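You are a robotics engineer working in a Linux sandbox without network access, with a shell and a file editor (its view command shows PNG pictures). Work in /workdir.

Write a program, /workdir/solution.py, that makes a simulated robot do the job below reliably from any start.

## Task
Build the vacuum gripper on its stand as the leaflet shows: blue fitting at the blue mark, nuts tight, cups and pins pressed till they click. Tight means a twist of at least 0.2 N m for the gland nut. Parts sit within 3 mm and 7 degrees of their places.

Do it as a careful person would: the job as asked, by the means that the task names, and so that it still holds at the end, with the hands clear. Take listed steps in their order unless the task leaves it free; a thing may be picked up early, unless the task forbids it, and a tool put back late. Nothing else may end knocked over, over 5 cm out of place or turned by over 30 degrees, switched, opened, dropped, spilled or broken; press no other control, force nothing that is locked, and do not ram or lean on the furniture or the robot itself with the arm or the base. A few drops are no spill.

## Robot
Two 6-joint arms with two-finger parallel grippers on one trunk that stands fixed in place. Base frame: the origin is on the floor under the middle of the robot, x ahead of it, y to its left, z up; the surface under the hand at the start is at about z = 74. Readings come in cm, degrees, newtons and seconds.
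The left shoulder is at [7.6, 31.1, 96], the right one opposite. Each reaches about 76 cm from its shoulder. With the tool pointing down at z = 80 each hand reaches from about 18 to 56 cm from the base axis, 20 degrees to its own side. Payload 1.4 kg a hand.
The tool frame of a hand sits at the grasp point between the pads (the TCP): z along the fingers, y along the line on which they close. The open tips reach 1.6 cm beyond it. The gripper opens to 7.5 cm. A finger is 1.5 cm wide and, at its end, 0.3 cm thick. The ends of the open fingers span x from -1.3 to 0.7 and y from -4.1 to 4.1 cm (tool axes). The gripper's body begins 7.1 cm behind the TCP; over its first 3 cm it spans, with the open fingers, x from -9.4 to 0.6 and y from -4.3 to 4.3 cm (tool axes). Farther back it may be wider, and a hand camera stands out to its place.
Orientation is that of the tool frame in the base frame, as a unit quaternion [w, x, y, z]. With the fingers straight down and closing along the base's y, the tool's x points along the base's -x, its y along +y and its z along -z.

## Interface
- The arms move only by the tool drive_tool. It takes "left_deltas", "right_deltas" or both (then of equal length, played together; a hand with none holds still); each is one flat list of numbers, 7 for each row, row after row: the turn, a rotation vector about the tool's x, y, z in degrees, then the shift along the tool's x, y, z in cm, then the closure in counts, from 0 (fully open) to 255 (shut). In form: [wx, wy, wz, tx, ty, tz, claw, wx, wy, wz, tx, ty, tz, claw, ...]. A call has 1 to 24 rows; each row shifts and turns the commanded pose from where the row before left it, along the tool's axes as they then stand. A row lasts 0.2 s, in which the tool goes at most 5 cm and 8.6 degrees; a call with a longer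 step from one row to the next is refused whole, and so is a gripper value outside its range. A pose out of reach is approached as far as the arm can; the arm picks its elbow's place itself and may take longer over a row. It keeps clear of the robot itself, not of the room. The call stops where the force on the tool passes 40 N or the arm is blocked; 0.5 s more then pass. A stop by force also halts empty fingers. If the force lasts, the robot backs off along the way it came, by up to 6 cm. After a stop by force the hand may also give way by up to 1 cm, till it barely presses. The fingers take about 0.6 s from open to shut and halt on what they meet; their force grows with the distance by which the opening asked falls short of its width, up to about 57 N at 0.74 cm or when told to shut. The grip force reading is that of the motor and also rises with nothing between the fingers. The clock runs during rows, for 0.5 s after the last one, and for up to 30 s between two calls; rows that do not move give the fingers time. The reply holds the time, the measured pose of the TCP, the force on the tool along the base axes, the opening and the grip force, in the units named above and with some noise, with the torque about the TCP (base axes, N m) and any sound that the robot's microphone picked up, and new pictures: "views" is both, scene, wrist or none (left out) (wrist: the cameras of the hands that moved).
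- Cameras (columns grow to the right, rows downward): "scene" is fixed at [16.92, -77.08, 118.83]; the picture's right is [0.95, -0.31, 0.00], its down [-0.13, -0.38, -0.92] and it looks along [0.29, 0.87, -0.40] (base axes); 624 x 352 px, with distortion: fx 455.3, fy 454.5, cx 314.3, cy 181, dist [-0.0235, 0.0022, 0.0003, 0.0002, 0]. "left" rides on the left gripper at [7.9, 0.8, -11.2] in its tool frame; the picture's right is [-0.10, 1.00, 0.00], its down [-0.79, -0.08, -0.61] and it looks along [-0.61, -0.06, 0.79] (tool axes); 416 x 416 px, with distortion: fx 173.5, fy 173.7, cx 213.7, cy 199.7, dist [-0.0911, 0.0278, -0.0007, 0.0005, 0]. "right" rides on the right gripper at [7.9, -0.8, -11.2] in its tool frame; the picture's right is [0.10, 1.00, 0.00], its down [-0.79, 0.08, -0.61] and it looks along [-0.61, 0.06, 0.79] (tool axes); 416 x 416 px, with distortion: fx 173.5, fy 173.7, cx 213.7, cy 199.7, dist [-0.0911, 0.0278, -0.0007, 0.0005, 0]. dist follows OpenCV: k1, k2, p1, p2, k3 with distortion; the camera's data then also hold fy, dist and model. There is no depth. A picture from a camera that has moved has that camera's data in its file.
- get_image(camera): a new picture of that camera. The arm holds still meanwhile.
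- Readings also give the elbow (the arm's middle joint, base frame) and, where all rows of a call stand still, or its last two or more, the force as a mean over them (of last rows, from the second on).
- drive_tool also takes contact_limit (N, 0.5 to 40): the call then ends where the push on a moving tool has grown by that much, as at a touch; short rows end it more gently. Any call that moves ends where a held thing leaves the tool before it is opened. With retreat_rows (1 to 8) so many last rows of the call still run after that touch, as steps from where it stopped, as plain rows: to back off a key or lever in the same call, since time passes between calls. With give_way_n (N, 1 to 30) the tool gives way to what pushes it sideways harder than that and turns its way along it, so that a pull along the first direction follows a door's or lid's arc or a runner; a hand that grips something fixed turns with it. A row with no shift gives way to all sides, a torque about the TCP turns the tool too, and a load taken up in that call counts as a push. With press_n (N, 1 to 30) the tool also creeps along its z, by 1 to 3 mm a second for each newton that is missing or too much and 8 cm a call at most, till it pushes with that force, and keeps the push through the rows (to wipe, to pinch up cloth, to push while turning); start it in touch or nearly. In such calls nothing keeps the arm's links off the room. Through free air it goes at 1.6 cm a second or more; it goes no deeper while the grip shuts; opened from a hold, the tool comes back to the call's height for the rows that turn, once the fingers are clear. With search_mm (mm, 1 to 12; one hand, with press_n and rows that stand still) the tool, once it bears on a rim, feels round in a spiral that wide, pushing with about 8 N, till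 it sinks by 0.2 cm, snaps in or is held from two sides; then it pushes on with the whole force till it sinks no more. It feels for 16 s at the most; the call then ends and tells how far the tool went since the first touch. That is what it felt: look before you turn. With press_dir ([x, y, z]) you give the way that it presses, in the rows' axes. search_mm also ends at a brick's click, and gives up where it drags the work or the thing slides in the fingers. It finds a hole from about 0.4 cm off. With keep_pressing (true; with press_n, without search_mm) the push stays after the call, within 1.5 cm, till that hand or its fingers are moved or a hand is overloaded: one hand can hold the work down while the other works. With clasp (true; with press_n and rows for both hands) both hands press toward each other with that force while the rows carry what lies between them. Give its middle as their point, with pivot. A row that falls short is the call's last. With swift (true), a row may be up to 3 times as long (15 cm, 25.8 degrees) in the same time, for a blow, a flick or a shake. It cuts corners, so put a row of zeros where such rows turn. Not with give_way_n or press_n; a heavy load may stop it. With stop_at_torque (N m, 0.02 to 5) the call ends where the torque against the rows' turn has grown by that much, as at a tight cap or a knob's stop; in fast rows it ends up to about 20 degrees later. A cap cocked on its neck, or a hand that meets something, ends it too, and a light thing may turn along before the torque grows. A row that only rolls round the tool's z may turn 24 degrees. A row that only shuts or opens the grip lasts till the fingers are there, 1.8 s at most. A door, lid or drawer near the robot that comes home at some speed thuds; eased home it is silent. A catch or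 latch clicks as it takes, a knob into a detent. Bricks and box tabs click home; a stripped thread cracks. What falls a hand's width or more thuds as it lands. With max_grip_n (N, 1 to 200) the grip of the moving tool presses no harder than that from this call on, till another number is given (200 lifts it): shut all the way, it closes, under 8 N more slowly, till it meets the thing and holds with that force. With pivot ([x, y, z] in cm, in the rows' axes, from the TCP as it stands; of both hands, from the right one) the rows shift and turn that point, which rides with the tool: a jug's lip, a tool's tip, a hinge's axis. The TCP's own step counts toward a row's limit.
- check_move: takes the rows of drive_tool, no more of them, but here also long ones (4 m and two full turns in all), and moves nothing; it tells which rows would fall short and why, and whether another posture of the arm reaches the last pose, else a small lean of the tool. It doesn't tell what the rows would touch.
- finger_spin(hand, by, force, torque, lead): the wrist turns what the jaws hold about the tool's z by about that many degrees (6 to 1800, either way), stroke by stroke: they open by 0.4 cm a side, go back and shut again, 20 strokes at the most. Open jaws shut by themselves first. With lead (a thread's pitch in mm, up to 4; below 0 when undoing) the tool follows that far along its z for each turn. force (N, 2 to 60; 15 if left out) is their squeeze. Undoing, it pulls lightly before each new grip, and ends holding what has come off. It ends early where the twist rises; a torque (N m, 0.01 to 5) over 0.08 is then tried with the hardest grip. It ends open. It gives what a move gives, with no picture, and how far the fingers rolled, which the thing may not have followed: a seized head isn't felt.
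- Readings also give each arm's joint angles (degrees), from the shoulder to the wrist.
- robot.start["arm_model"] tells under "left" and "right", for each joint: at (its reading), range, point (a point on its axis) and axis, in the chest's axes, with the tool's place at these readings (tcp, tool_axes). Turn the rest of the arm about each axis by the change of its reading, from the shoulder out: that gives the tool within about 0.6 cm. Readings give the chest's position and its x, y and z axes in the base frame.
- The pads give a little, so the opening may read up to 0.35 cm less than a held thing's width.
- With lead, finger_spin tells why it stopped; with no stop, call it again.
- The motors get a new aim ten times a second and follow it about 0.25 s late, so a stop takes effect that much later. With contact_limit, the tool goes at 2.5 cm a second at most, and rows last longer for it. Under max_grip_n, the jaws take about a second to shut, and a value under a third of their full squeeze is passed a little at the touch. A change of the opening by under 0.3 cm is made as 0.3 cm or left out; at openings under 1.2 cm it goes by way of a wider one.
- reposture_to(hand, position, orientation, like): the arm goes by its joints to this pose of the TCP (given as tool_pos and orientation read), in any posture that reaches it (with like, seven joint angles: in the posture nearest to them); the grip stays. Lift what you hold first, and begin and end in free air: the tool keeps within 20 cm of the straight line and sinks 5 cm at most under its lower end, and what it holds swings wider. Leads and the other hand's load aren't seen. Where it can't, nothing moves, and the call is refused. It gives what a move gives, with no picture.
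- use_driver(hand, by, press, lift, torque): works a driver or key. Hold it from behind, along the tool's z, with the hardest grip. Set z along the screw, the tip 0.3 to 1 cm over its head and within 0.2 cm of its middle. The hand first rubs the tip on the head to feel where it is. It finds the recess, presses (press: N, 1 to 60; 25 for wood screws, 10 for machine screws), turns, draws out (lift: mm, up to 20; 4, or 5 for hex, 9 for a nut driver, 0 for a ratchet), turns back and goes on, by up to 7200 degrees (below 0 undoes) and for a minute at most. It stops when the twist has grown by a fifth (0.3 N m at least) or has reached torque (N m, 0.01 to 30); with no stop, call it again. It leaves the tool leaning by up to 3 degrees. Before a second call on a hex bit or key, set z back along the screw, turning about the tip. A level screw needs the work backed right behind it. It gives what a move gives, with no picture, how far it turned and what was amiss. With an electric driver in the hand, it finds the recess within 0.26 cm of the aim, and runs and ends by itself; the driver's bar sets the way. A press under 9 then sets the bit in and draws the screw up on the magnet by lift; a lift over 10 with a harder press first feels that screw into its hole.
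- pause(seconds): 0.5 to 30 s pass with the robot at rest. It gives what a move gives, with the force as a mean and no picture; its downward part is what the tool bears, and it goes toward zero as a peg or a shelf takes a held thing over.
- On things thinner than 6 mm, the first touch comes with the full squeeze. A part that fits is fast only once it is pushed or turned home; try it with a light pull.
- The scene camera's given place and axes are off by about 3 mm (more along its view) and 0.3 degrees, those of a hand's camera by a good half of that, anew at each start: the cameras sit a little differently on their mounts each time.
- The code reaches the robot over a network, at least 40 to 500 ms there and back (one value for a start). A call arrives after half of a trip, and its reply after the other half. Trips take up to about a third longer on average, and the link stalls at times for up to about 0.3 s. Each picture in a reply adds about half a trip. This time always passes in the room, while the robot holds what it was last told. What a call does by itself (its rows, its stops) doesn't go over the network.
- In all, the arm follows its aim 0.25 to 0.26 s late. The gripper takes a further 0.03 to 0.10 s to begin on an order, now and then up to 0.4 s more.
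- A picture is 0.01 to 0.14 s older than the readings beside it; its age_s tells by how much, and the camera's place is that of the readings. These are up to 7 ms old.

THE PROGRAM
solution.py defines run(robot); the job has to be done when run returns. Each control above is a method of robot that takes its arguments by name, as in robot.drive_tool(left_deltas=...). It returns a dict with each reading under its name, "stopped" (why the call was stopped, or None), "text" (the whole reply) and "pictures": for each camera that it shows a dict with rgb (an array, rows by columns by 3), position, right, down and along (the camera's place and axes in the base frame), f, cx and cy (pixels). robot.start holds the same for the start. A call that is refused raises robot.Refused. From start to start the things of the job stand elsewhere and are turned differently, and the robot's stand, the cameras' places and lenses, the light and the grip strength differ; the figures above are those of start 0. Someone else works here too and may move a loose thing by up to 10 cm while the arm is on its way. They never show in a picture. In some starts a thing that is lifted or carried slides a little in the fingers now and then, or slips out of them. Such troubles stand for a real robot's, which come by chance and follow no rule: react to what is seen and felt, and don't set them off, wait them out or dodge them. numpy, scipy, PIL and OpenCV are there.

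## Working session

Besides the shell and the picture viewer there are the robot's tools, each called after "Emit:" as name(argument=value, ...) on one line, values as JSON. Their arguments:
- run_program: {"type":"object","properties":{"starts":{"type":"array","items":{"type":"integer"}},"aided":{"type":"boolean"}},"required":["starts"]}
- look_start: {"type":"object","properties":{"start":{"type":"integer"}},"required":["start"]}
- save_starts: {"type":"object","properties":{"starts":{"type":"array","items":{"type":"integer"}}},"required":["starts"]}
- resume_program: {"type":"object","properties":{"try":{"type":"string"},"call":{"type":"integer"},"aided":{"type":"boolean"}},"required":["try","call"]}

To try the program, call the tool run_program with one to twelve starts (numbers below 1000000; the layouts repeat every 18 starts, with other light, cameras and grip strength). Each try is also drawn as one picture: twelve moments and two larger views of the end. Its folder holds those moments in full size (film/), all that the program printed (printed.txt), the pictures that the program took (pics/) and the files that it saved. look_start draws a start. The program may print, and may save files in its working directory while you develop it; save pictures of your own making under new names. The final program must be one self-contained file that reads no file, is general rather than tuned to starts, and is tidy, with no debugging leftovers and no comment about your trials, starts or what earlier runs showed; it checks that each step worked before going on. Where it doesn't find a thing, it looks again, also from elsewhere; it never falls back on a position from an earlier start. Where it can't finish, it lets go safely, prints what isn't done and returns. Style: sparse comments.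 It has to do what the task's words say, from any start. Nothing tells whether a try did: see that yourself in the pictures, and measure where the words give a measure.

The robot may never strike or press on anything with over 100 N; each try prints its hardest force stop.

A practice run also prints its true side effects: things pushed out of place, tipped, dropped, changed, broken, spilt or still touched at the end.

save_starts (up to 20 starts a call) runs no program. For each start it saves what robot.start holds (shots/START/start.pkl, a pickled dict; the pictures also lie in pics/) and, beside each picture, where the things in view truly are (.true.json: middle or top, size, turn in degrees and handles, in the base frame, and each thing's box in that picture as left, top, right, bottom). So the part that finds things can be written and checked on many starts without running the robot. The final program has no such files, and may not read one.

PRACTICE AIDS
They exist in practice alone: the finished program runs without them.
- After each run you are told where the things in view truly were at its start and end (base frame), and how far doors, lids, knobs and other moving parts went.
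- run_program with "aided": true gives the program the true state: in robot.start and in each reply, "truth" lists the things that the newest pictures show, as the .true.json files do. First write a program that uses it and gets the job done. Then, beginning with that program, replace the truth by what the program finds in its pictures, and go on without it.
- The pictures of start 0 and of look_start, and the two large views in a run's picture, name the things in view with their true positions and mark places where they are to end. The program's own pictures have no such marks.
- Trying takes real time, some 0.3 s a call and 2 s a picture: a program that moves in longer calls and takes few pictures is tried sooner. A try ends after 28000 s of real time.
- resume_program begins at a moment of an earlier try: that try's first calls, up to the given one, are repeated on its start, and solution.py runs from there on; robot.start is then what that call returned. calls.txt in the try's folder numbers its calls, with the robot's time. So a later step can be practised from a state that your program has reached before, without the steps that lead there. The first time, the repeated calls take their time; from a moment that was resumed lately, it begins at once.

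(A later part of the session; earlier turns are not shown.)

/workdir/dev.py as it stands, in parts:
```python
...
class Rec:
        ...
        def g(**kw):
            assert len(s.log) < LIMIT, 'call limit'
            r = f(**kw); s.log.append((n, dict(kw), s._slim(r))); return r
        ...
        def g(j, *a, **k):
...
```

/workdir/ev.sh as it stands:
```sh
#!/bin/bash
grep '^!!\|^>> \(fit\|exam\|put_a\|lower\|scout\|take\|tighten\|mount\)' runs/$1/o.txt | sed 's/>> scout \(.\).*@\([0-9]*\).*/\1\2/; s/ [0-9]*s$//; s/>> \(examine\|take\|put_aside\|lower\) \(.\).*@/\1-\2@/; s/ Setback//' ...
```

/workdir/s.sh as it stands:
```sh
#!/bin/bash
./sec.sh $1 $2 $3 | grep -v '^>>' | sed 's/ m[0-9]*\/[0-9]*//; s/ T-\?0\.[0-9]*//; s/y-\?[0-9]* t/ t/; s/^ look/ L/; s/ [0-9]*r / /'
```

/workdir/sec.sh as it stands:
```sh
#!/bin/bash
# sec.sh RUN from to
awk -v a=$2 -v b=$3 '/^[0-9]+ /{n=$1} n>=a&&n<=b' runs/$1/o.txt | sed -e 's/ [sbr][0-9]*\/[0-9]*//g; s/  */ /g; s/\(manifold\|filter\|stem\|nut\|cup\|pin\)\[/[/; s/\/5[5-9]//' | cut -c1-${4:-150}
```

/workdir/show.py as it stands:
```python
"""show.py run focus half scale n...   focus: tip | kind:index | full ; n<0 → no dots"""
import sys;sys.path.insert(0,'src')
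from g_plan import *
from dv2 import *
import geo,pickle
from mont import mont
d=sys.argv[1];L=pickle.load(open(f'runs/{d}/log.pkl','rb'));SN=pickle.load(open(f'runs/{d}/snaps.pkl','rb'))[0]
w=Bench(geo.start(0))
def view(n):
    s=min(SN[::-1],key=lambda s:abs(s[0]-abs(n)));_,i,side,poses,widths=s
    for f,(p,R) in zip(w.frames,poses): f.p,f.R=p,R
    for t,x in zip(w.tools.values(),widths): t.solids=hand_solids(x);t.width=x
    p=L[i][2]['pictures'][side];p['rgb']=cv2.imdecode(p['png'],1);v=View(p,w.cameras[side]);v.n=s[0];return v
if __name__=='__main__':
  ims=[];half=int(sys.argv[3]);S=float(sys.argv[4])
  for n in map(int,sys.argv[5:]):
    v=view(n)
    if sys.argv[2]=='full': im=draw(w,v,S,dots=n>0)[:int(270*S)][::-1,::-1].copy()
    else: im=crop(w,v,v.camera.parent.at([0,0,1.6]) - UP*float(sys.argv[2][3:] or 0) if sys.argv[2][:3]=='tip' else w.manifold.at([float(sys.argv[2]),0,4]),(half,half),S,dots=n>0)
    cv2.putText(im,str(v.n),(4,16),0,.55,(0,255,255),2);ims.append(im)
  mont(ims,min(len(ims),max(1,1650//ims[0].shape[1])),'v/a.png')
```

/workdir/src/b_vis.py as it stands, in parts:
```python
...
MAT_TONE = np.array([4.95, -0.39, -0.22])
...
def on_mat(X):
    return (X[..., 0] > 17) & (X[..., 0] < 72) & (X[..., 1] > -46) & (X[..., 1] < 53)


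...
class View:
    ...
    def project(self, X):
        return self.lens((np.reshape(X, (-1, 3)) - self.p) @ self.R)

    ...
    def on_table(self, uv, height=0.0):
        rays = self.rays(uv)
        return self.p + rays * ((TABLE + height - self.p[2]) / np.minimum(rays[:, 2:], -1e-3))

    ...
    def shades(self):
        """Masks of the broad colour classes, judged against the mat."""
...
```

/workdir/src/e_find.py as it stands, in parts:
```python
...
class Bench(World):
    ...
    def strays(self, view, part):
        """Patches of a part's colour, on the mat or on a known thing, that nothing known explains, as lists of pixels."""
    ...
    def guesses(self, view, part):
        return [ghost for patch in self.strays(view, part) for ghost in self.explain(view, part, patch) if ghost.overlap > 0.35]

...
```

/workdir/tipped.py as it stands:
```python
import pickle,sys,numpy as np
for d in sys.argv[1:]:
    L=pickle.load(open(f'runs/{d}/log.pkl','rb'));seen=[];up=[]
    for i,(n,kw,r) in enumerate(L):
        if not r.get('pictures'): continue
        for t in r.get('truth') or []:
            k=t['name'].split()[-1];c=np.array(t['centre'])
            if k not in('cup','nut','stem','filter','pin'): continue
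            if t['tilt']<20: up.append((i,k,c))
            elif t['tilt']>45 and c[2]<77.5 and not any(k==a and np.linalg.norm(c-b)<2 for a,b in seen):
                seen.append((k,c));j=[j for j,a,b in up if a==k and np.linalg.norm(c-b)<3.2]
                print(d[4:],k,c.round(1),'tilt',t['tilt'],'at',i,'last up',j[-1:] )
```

View /workdir/v/a.png

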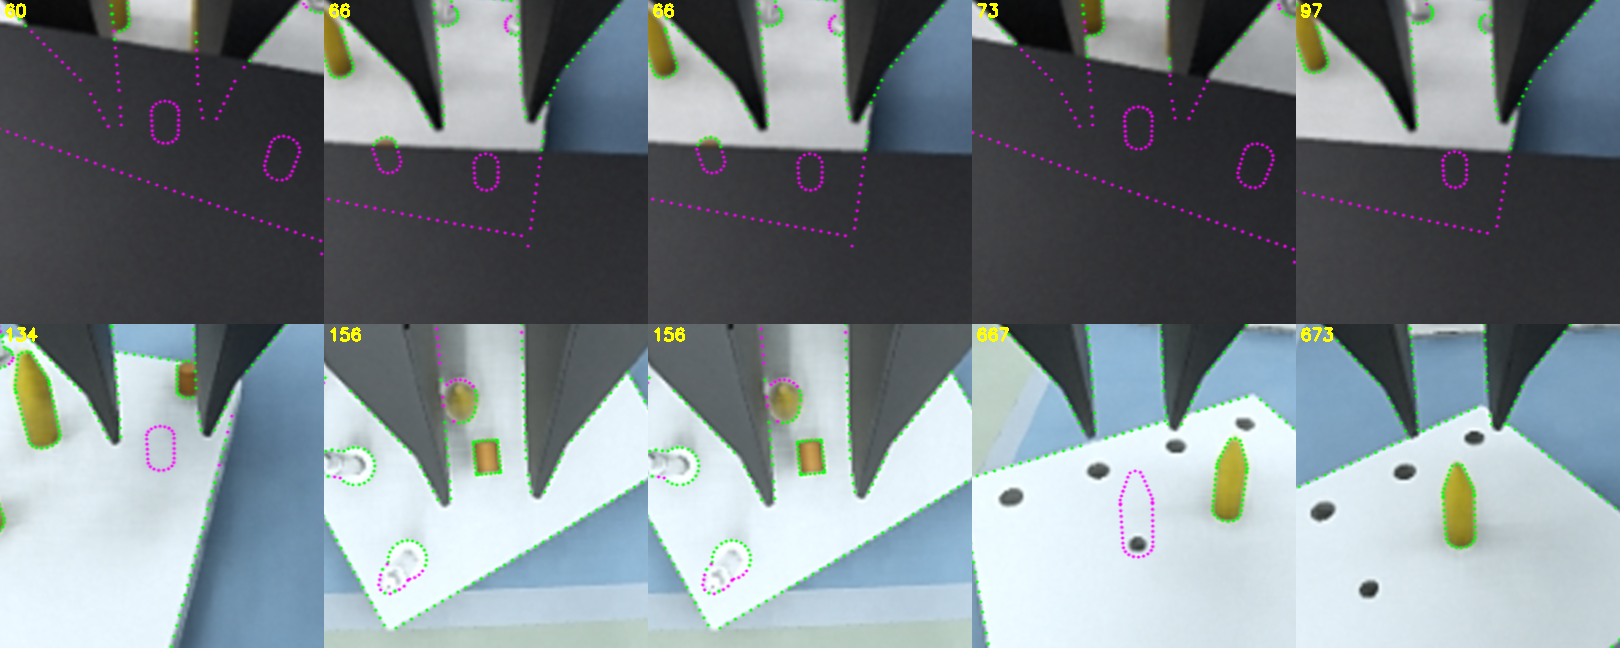

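```bash
cd /workdir && export OMP_NUM_THREADS=1; ./ev.sh 023_start55 'pin\|mount\|filter -' 300 | sed 's/ [lr][0-9]\+//g; s/examine-[^ ]* //g'; python tipped.py 023_start55 | head -5; for s in 57 58 60 69; do grep -n 'stopped in' runs/023_start$s/o.txt | cut -c1-90; done;  ./ev.sh 023_start61 'filter 9' 500 | sed 's/ [lr][0-9]\+//g'; grep -o '![a-z]*\[.*' runs/023_start61/o.txt | uniq -c; ./s.sh 023_start62 238 262 | cut -c1-100; grep -c . runs/023_start62/o.txt
```

```text
mount @8 take-l@8 
fit filter -9.23 @99 take-l@99 
fit filter -3.08 @115 take-l@115 
fit pin -6.155 @665 take-l@665 !! take a pin is gone @667 
fit pin -6.155 @668 !! found pin [30.2 10.8 74.6] [.85 .53 -.00] @671  take-l@671 
fit pin 6.155 @693 take-l@693 put_aside-l@700 lower-l@702 !! fit a pin has fallen over @715 
fit pin 6.155 @716 !! found pin [28.3 13.9 74.6] [-.99 .15 .00] @719  take-l@719 put_aside-l@726 lower-l@727 !! fit a pin has fallen over @740 
fit pin 6.155 @741 !! found pin [28.6 13.8 74.6] [-.87 .49 .00] @745  take-l@745 put_aside-l@752 lower-l@753 !! fit a pin has fallen over @766 
fit pin 6.155 @767 !! found pin [28.3 14.0 74.6] [-.86 -.52 -.00] @770  take-l@770 put_aside-l@778 lower-l@780 !! fit a pin has fallen over @794 
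fit pin 6.155 @795 !! found pin [28.2 13.4 74.6] [-.19 .98 .00] @798  take-l@798 put_aside-l@805 !! fit a pin has fallen over @816 
fit pin 6.155 @817 take-l@817 
start55 filter [32.2 36.6 76.3] tilt 90 at 134 last up []
start55 filter [28.8 13.9 74.6] tilt 180 at 179 last up []
395:273 l 20r stop_at=0.18 [46.17 5.82 81.02] F[10 -4 2] T-0.24 w2.52/37 stopped in row 7 
402:279 l 21r stop_at=0.35 [46.22 5.81 80.61] F[1 0 1] T-0.05 w2.52/55 stopped in row 7 (l
403:280 l 9r stop_at=0.3 [46.20 5.76 80.59] F[1 -0 2] T-0.03 w2.52/54 stopped in row 4 (le
498:355 l 20r stop_at=0.18 [46.02 .31 80.74] F[1 -1 1] T-0.22 w2.52/36 stopped in row 7 (l
505:361 l 21r stop_at=0.35 [46.10 .31 80.77] F[-1 -0 -0] T0.00 w2.52/55 stopped in row 8 (
506:362 l 9r stop_at=0.3 [46.13 .22 80.84] F[9 -7 4] T-0.05 w2.52/54 stopped in row 4 (lef
599:435 r 20r stop_at=0.18 [46.15 -5.28 80.87] F[5 4 2] T-0.25 w2.58/36 stopped in row 7 (
606:441 r 21r stop_at=0.35 [46.26 -5.57 80.83] F[0 1 -0] T0.03 w2.52/54 stopped in row 4 (
607:442 r 9r stop_at=0.3 [46.28 -5.58 80.82] F[0 -0 2] T-0.02 w2.52/55 stopped in row 4 (r
699:514 r 20r stop_at=0.18 [46.28 -11.42 80.92] F[0 0 0] T-0.30 w2.52/36 stopped in row 8 
706:520 r 21r stop_at=0.35 [46.34 -11.69 80.64] F[-1 -1 -0] T-0.01 w2.55/55 stopped in row
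707:521 r 9r stop_at=0.3 [46.34 -11.68 80.62] F[7 3 2] T-0.06 w2.55/55 stopped in row 4 (r
1800:1279 r 2r max_gri=15 cup[-8.54 -.38 3.62][-2.9 .4] F[-7 -4 22] T0.00 w1.19/12 stopped
340:227 l 20r stop_at=0.18 [42.61 17.01 80.93] F[5 -2 2] T-0.25 w2.53/35 stopped in row 7 
347:233 l 21r stop_at=0.35 [42.63 16.87 80.84] F[2 1 1] T-0.02 w2.50/52 stopped in row 10 
348:234 l 9r stop_at=0.3 [42.65 16.91 80.83] F[7 -1 3] T-0.13 w2.50/51 stopped in row 4 (l
446:312 l 20r stop_at=0.18 [42.40 10.97 80.86] F[7 -3 1] T-0.20 w2.55/36 stopped in row 7 
453:318 l 21r stop_at=0.35 [42.30 10.88 80.74] F[-0 0 -0] T-0.01 w2.50/52 stopped in row 5
454:319 l 9r stop_at=0.3 [42.31 10.88 80.74] F[-0 0 1] T0.01 w2.50/52 stopped in row 4 (le
552:397 l 20r stop_at=0.18 [42.28 4.92 80.75] F[-0 1 -0] T-0.20 w2.52/32 stopped in row 10
559:403 l 21r stop_at=0.35 [42.18 4.84 80.80] F[1 0 -0] T0.00 w2.50/52 stopped in row 5 (l
560:404 l 9r stop_at=0.3 [42.17 4.85 80.80] F[6 -3 2] T-0.07 w2.50/52 stopped in row 4 (le
673:484 r 20r stop_at=0.18 [42.22 -1.19 80.89] F[3 3 0] T-0.24 w2.52/34 stopped in row 8 (
680:490 r 21r stop_at=0.35 [42.35 -1.26 80.91] F[-2 -2 1] T0.02 w2.55/51 stopped in row 5 
681:491 r 9r stop_at=0.3 [42.34 -1.26 80.90] F[6 6 2] T-0.12 w2.55/51 stopped in row 4 (ri
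1418:1068 r 2r max_gri=15 cup[-8.96 -.14 3.52][.4 -.9] F[-3 -3 22] T0.03 w1.12/11 stopped 
533:369 l 21r stop_at=0.35 [50.94 6.77 80.43] F[-6 4 -0] T-0.13 w2.53/55 stopped in row 13
534:370 l 9r stop_at=0.3 [50.96 6.87 80.39] F[-4 2 0] T0.00 w2.53/55 stopped in row 4 (lef
651:464 r 15r stop_at=0.18 [51.06 -.21 80.69] F[-10 -6 -2] T-0.26 w2.53/35 stopped in row 
658:470 r 21r stop_at=0.35 [51.24 -.14 80.57] F[-10 -5 -1] T-0.05 w2.55/55 stopped in row 
659:471 r 9r stop_at=0.3 [51.29 -.13 80.56] F[-10 -6 -0] T-0.09 w2.55/55 stopped in row 4 
752:544 r 19r stop_at=0.18 [50.92 -5.48 80.89] F[-1 1 -0] T-0.20 w2.57/36 stopped in row 1
759:550 r 21r stop_at=0.35 [51.38 -6.02 80.91] F[8 4 2] T-0.12 w2.51/54 stopped in row 4 (
760:551 r 9r stop_at=0.3 [51.36 -6.03 80.92] F[-1 -0 -0] T0.03 w2.51/55 stopped in row 4 (
844:613 r 2r max_gri=15 cup[-9.56 .02 3.66][3.0 -1.2] F[-5 -2 24] T0.03 w1.01/13 stopped i
375:256 l 20r stop_at=0.18 [52.65 22.22 80.78] F[-5 1 -0] T-0.26 w2.53/34 stopped in row 1
382:262 l 21r stop_at=0.35 [52.69 21.76 80.83] F[2 -1 0] T-0.02 w2.50/55 stopped in row 6 
383:263 l 9r stop_at=0.3 [52.70 21.74 80.81] F[5 -0 2] T-0.06 w2.50/54 stopped in row 4 (l
476:336 l 20r stop_at=0.18 [52.66 15.75 80.98] F[9 -2 2] T-0.16 w2.53/36 stopped in row 8 
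483:342 l 21r stop_at=0.35 [52.73 15.69 80.71] F[-4 1 -0] T-0.01 w2.50/55 stopped in row 1
484:343 l 9r stop_at=0.3 [52.78 15.67 80.70] F[10 -3 2] T-0.06 w2.50/54 stopped in row 4 (
580:419 l 20r stop_at=0.18 [52.43 9.51 80.82] F[1 1 0] T-0.27 w2.53/32 stopped in row 7 (l
587:425 l 21r stop_at=0.35 [52.64 9.45 80.99] F[-0 -1 0] T-0.07 w2.50/55 stopped in row 11
588:426 l 9r stop_at=0.3 [52.61 9.42 80.97] F[0 -0 1] T-0.05 w2.50/54 stopped in row 4 (le
706:521 l 14r stop_at=0.18 [52.47 3.57 80.81] F[9 -4 3] T-0.30 w2.59/33 stopped in row 14 
713:527 l 21r stop_at=0.35 [52.36 3.33 80.45] F[-9 6 -1] T0.02 w2.53/55 stopped in row 12 
714:528 l 9r stop_at=0.3 [52.37 3.34 80.44] F[-3 1 -0] T-0.11 w2.53/55 stopped in row 4 (l
1185:882 l 2r max_gri=15 cup[-3.21 -.18 3.88][.4 1.4] F[-7 3 27] T0.02 w1.28/13 stopped in
1484:1108 l 2r max_gri=15 cup[-3.45 -.95 3.95][.8 3.1] F[-3 2 12] T0.02 w1.34/15 stopped i
fit filter 9.23 @243 take-l@243 put_aside-l@249 lower-l@250 !! fit a filter has fallen over @261 
fit filter 9.23 @262 examine-f@263 !! found filter [28.2 11.6 74.5] [.52 -.86 .00] @265 ~[-.1 -.0 .0]y-149 t90 take-r@265 put_aside-r@273 lower-r@275 !! fit a filter has fallen over @285 
fit filter 9.23 @286 examine-f@302 !! fit Unfinished a filter is nowhere to be seen @311 
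      3 !filter[47.9 14.0 74.5]y-112 t90
      1 !filter[28.2 11.7 74.5]y-149 t90
      4 !cup[30.8 -12.8 74.7]y-71 t85
238 l stop_at=0.18 [50.69 7.45 80.61] F[-12 5 0] w2.55/36 ~[-.0 .9 -.1] t0
239 l [50.87 7.42 80.77] F[5 -3 -0] w2.55/36 ~[-.0 .9 -.1] t0
240 l [50.90 7.47 80.76] F[7 -3 -0] w3.77/0 ~[-.0 1.0 -.1] t0
241 l swift=True [50.43 6.51 81.22] F[-7 3 1] w3.77/0 ~[-.0 1.0 -.1] t0
 L [-.02 -.11 .03] [-9.27 .03 2.42][-.7 .9]70/54
242 l [50.19 6.51 80.70] F[9 -6 -0] w3.77/0 ~[.0 1.2 -.0] t0
243 l max_gri=40 [50.40 6.43 80.61] F[6 -3 -2] w2.55/32 ~[.0 1.1 -.0] t0
244 l stop_at=0.18 [50.29 6.98 80.35] F[0 1 -0] w2.55/31 stopped in row 11 (left hand): the torque g
245 l [50.28 6.96 80.35] F[1 1 -1] w2.55/31 ~[.0 1.1 -.0] t0
246 l [50.27 6.95 80.36] F[-0 1 -0] w3.85/0 ~[.0 1.1 -.0] t0
247 l swift=True [50.47 6.35 81.25] F[-9 6 0] w3.85/0 ~[.0 1.1 -.0] t0
 L [-.04 -.02 -.01] [-9.27 .03 2.39][-.6 1.0]68/54
248 l [50.32 6.55 80.91] F[-0 0 -0] w3.85/0 ~[.0 1.1 .0] t0
249 l [50.43 6.50 80.93] F[-1 0 1] w2.55/53 ~[.1 1.2 .0] t0
250 l stop_at=0.35 [50.41 6.55 80.77] F[-7 4 0] w2.52/53 stopped in row 8 (left hand): the torque gr
251 l stop_at=0.3 [50.41 6.58 80.78] F[-9 5 1] w2.52/54 stopped in row 4 (left hand): the torque gre
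252 l [50.43 6.58 80.79] F[-10 5 -0] w2.52/53 ~[.1 1.2 .0] t0
253 l [50.39 6.58 80.80] F[-6 4 -1] w3.81/0 ~[.1 1.2 .0] t0
254 l [50.40 6.64 86.03] F[2 -1 -3] w3.81/0 ~[.1 1.2 .0] t0
 L [.04 -.09 .02] [-9.27 .02 2.65][-.5 .8]63/40
!! tighten Setback a nut binds before it is down @254
255 l [50.43 6.59 87.67] F[-6 3 -1] w3.81/0 ~[.1 1.0 -.2] t0
256 l [50.52 6.36 85.35] F[11 -6 -0] w4.11/0 ~[.1 1.0 -.2] t0
 L [-.09 .21 -.07] [-9.27 .03 2.56][-.5 1.0]64/45
257 l [50.57 6.54 82.31] F[-1 0 2] w4.11/0 ~[.1 .9 -.2] t0
 L [-.00 .06 .04] [-9.27 .03 2.50][-.6 1.0]67/53
258 l [50.74 6.44 81.52] F[0 0 3] w4.11/0 ~[.1 .8 -.1] t0
259 l [50.64 6.51 80.96] F[-10 6 0] w4.11/0 ~[.1 .8 -.1] t0
260 l max_gri=40 [50.64 6.51 80.88] F[-5 4 1] w2.55/31 ~[.1 .9 -.1] t0
261 l stop_at=0.18 [50.64 6.70 80.75] F[-10 6 -3] w2.52/30 stopped in row 3 (left hand): the torque 
262 l [50.60 6.66 80.75] F[-11 7 -3] w2.52/29 ~[.1 .8 -.1] t0
1793
```

```bash
cd /workdir && export OMP_NUM_THREADS=1; cat runs/023*/o.txt | grep -o "'heard': '[^']*'" | sort | uniq -c; ./ev.sh 023_start61 'filter 9.23 @286' 500;  python show.py 023_start61 full 0 1 287 288 289 290 302 303 304 305
```

```text
      1 'heard': 'pop'
     43 'heard': 'snap'
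      2 'heard': 'thud'
      1 'heard': 'thud, thud'
fit filter 9.23 @286 r286 r287 r288 r289 r290 r291 r292 l293 l295 r296 r298 r299 l300 examine-f@302 r302 r304 l305 l307 l308 l309 l310 !! fit Unfinished a filter is nowhere to be seen @311 
```

View /workdir/v/a.png

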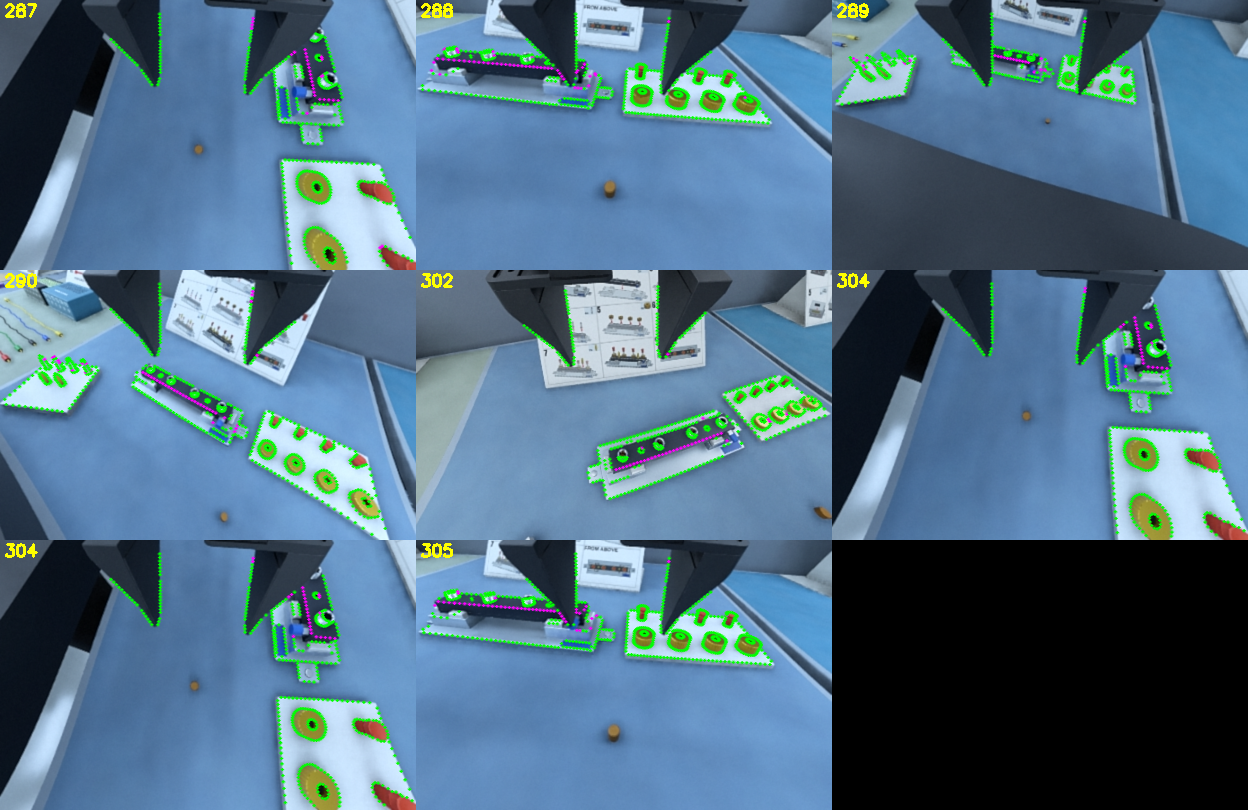

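```bash
cd /workdir && export OMP_NUM_THREADS=1; cat > t_s.py <<'E'
import sys
sys.argv=['x','023_start61']
from show import *
np.set_printoptions(precision=2,suppress=True)
for n in (287,288,290,305):
    v=view(n);part=w.parts[0]
    uv=v.project(np.array([28.5,-13.7,74.6]))[0].round().astype(int);sl=np.s_[uv[1]-14:uv[1]+15,uv[0]-14:uv[0]+15]
    print(n,{k:int(m[sl].sum()) for k,m in v.shades.items()},[(len(p),p.mean(0)) for p in w.strays(v,part)],[round(g.overlap,2) for g in w.guesses(v,part)][:3])
    log=np.log(cv2.GaussianBlur(v.rgb,(0,0),.6)+10);tone=np.stack([log.mean(-1),log[...,0]-log[...,2],log[...,0]-log[...,1]],-1)
    print(tone[uv[1],uv[0]],tone[uv[1],uv[0]+9],tone[uv[1],uv[0]+14],tone[uv[1],uv[0]+40],np.median(tone[v.shades['mat']],0))
E
python t_s.py
```

```text
287 {'mat': 0, 'light': 0, 'dark': 171, 'yellow': 28, 'red': 0, 'blue': 717} [] []
[4.6  0.07 0.03] [ 4.78 -0.65 -0.35] [ 4.82 -0.65 -0.34] [ 4.8  -0.64 -0.35] [ 5.19 -0.25 -0.15]
288 {'mat': 28, 'light': 0, 'dark': 80, 'yellow': 109, 'red': 0, 'blue': 0} [] []
[ 4.53 -0.13 -0.06] [ 4.82 -0.65 -0.35] [ 4.91 -0.65 -0.35] [ 4.91 -0.63 -0.34] [ 4.93 -0.4  -0.2 ]
290 {'mat': 12, 'light': 0, 'dark': 73, 'yellow': 21, 'red': 0, 'blue': 0} [] []
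[ 4.69 -0.08 -0.04] [ 4.93 -0.64 -0.35] [ 4.96 -0.63 -0.34] [ 4.98 -0.62 -0.33] [ 4.93 -0.4  -0.2 ]
305 {'mat': 22, 'light': 0, 'dark': 92, 'yellow': 107, 'red': 0, 'blue': 0} [] []
[ 4.52 -0.11 -0.05] [ 4.84 -0.66 -0.37] [ 4.92 -0.65 -0.36] [ 4.96 -0.62 -0.34] [ 4.95 -0.4  -0.2 ]
```

```bash
cd /workdir && export OMP_NUM_THREADS=1; cat > t_tone.py <<'E'
import sys,glob,importlib
for d in sorted(glob.glob('runs/016_*')+glob.glob('runs/023_*')):
    sys.argv=['x',d[5:]]
    import show; importlib.reload(show)
    from show import *
    out=[]
    for side in ('left','right'):
        for s in [s for s in show.SN if s[2]==side][:2]:
            v=view(s[0])
            log=np.log(cv2.GaussianBlur(v.rgb,(0,0),.6)+10);tone=np.stack([log.mean(-1),log[...,0]-log[...,2],log[...,0]-log[...,1]],-1)
            uv=np.mgrid[:416:8,:416:8].reshape(2,-1).T;sp=tone[uv[:,1],uv[:,0]]
            sp=sp[on_mat(v.on_table(uv))&(np.abs(sp-MAT_TONE)<[.75,.45,.3]).all(1)]
            near=(np.abs(sp[:,None]-sp)<[.3,.05,.04]).all(2);k=near.sum(1).argmax();m=np.median(sp[near[k]],0)
            far=np.abs(sp[:,1]-m[1])>.15
            out.append('%.2f %.2f %.2f %d/%d'%(*m,near[k].sum(),near[far].sum(1).max(initial=0)))
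    print(d[-2:],' | '.join(out))
E
python t_tone.py
```

```text
39 4.78 -0.49 -0.26 577/220 | 4.86 -0.48 -0.26 599/190 | 4.94 -0.49 -0.26 649/95 | 4.93 -0.50 -0.26 736/155
40 4.94 -0.42 -0.21 557/291 | 4.91 -0.41 -0.21 603/189 | 4.90 -0.44 -0.22 497/117 | 4.94 -0.46 -0.23 621/177
41 4.80 -0.38 -0.21 613/259 | 4.91 -0.38 -0.20 715/142 | 4.85 -0.39 -0.20 581/81 | 4.92 -0.40 -0.20 719/145
42 5.07 -0.41 -0.22 438/276 | 4.95 -0.42 -0.22 496/212 | 5.01 -0.38 -0.20 467/182 | 4.97 -0.38 -0.20 588/251
44 4.84 -0.36 -0.21 388/323 | 4.86 -0.36 -0.21 503/165 | 4.94 -0.43 -0.24 475/177 | 4.95 -0.43 -0.24 623/245
45 5.27 -0.35 -0.21 558/225 | 5.21 -0.36 -0.21 703/99 | 4.97 -0.31 -0.17 508/150 | 4.87 -0.31 -0.17 532/220
47 4.97 -0.38 -0.22 550/259 | 5.00 -0.37 -0.21 693/125 | 4.89 -0.43 -0.25 581/154 | 4.82 -0.43 -0.25 607/289
48 4.86 -0.28 -0.17 609/97 | 4.97 -0.28 -0.17 696/108 | 5.01 -0.24 -0.14 594/100 | 4.87 -0.25 -0.15 646/93
49 4.97 -0.42 -0.24 554/351 | 4.99 -0.41 -0.24 676/164 | 5.03 -0.34 -0.19 576/106 | 4.92 -0.35 -0.20 629/199
51 5.17 -0.38 -0.22 636/196 | 5.15 -0.38 -0.23 601/157 | 5.08 -0.40 -0.23 392/218 | 5.14 -0.40 -0.23 503/201
52 4.92 -0.32 -0.19 625/148 | 4.91 -0.32 -0.19 569/123 | 4.92 -0.34 -0.20 306/181 | 4.83 -0.35 -0.21 377/191
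53 5.04 -0.38 -0.21 582/313 | 5.12 -0.37 -0.20 636/195 | 4.93 -0.38 -0.21 582/147 | 4.92 -0.39 -0.21 764/179
55 5.11 -0.39 -0.23 553/370 | 5.24 -0.38 -0.23 620/225 | 5.19 -0.38 -0.23 500/208 | 5.17 -0.38 -0.23 701/214
56 5.06 -0.36 -0.19 657/316 | 5.01 -0.37 -0.20 784/144 | 4.86 -0.38 -0.21 508/137 | 4.88 -0.39 -0.22 587/204
57 5.07 -0.42 -0.23 585/272 | 5.07 -0.42 -0.23 620/204 | 5.01 -0.43 -0.24 652/112 | 4.88 -0.44 -0.24 711/206
58 4.95 -0.33 -0.21 587/281 | 5.02 -0.34 -0.21 650/180 | 4.90 -0.35 -0.19 518/134 | 4.94 -0.35 -0.19 650/164
60 5.11 -0.34 -0.20 444/280 | 4.97 -0.34 -0.20 499/228 | 4.91 -0.30 -0.17 427/192 | 4.82 -0.31 -0.17 558/252
61 5.02 -0.49 -0.27 613/306 | 4.99 -0.49 -0.27 799/84 | 4.95 -0.61 -0.33 604/80 | 5.04 -0.61 -0.33 702/135
62 4.90 -0.40 -0.21 415/275 | 4.87 -0.40 -0.21 535/178 | 4.95 -0.38 -0.20 497/135 | 5.01 -0.39 -0.21 632/179
63 5.13 -0.32 -0.17 559/217 | 5.05 -0.33 -0.17 702/100 | 5.24 -0.26 -0.14 521/148 | 5.17 -0.27 -0.15 553/211
65 4.81 -0.30 -0.17 538/94 | 4.88 -0.29 -0.16 680/109 | 4.89 -0.35 -0.18 599/133 | 4.93 -0.35 -0.18 620/245
67 4.95 -0.46 -0.25 579/354 | 5.03 -0.45 -0.25 730/165 | 4.96 -0.38 -0.19 597/107 | 4.86 -0.39 -0.19 659/200
69 5.04 -0.40 -0.25 614/208 | 5.02 -0.41 -0.25 596/159 | 5.02 -0.32 -0.20 380/213 | 4.91 -0.34 -0.21 444/204
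71 4.91 -0.36 -0.19 594/265 | 4.88 -0.34 -0.19 641/187 | 5.08 -0.26 -0.14 575/100 | 4.98 -0.27 -0.15 780/93
```

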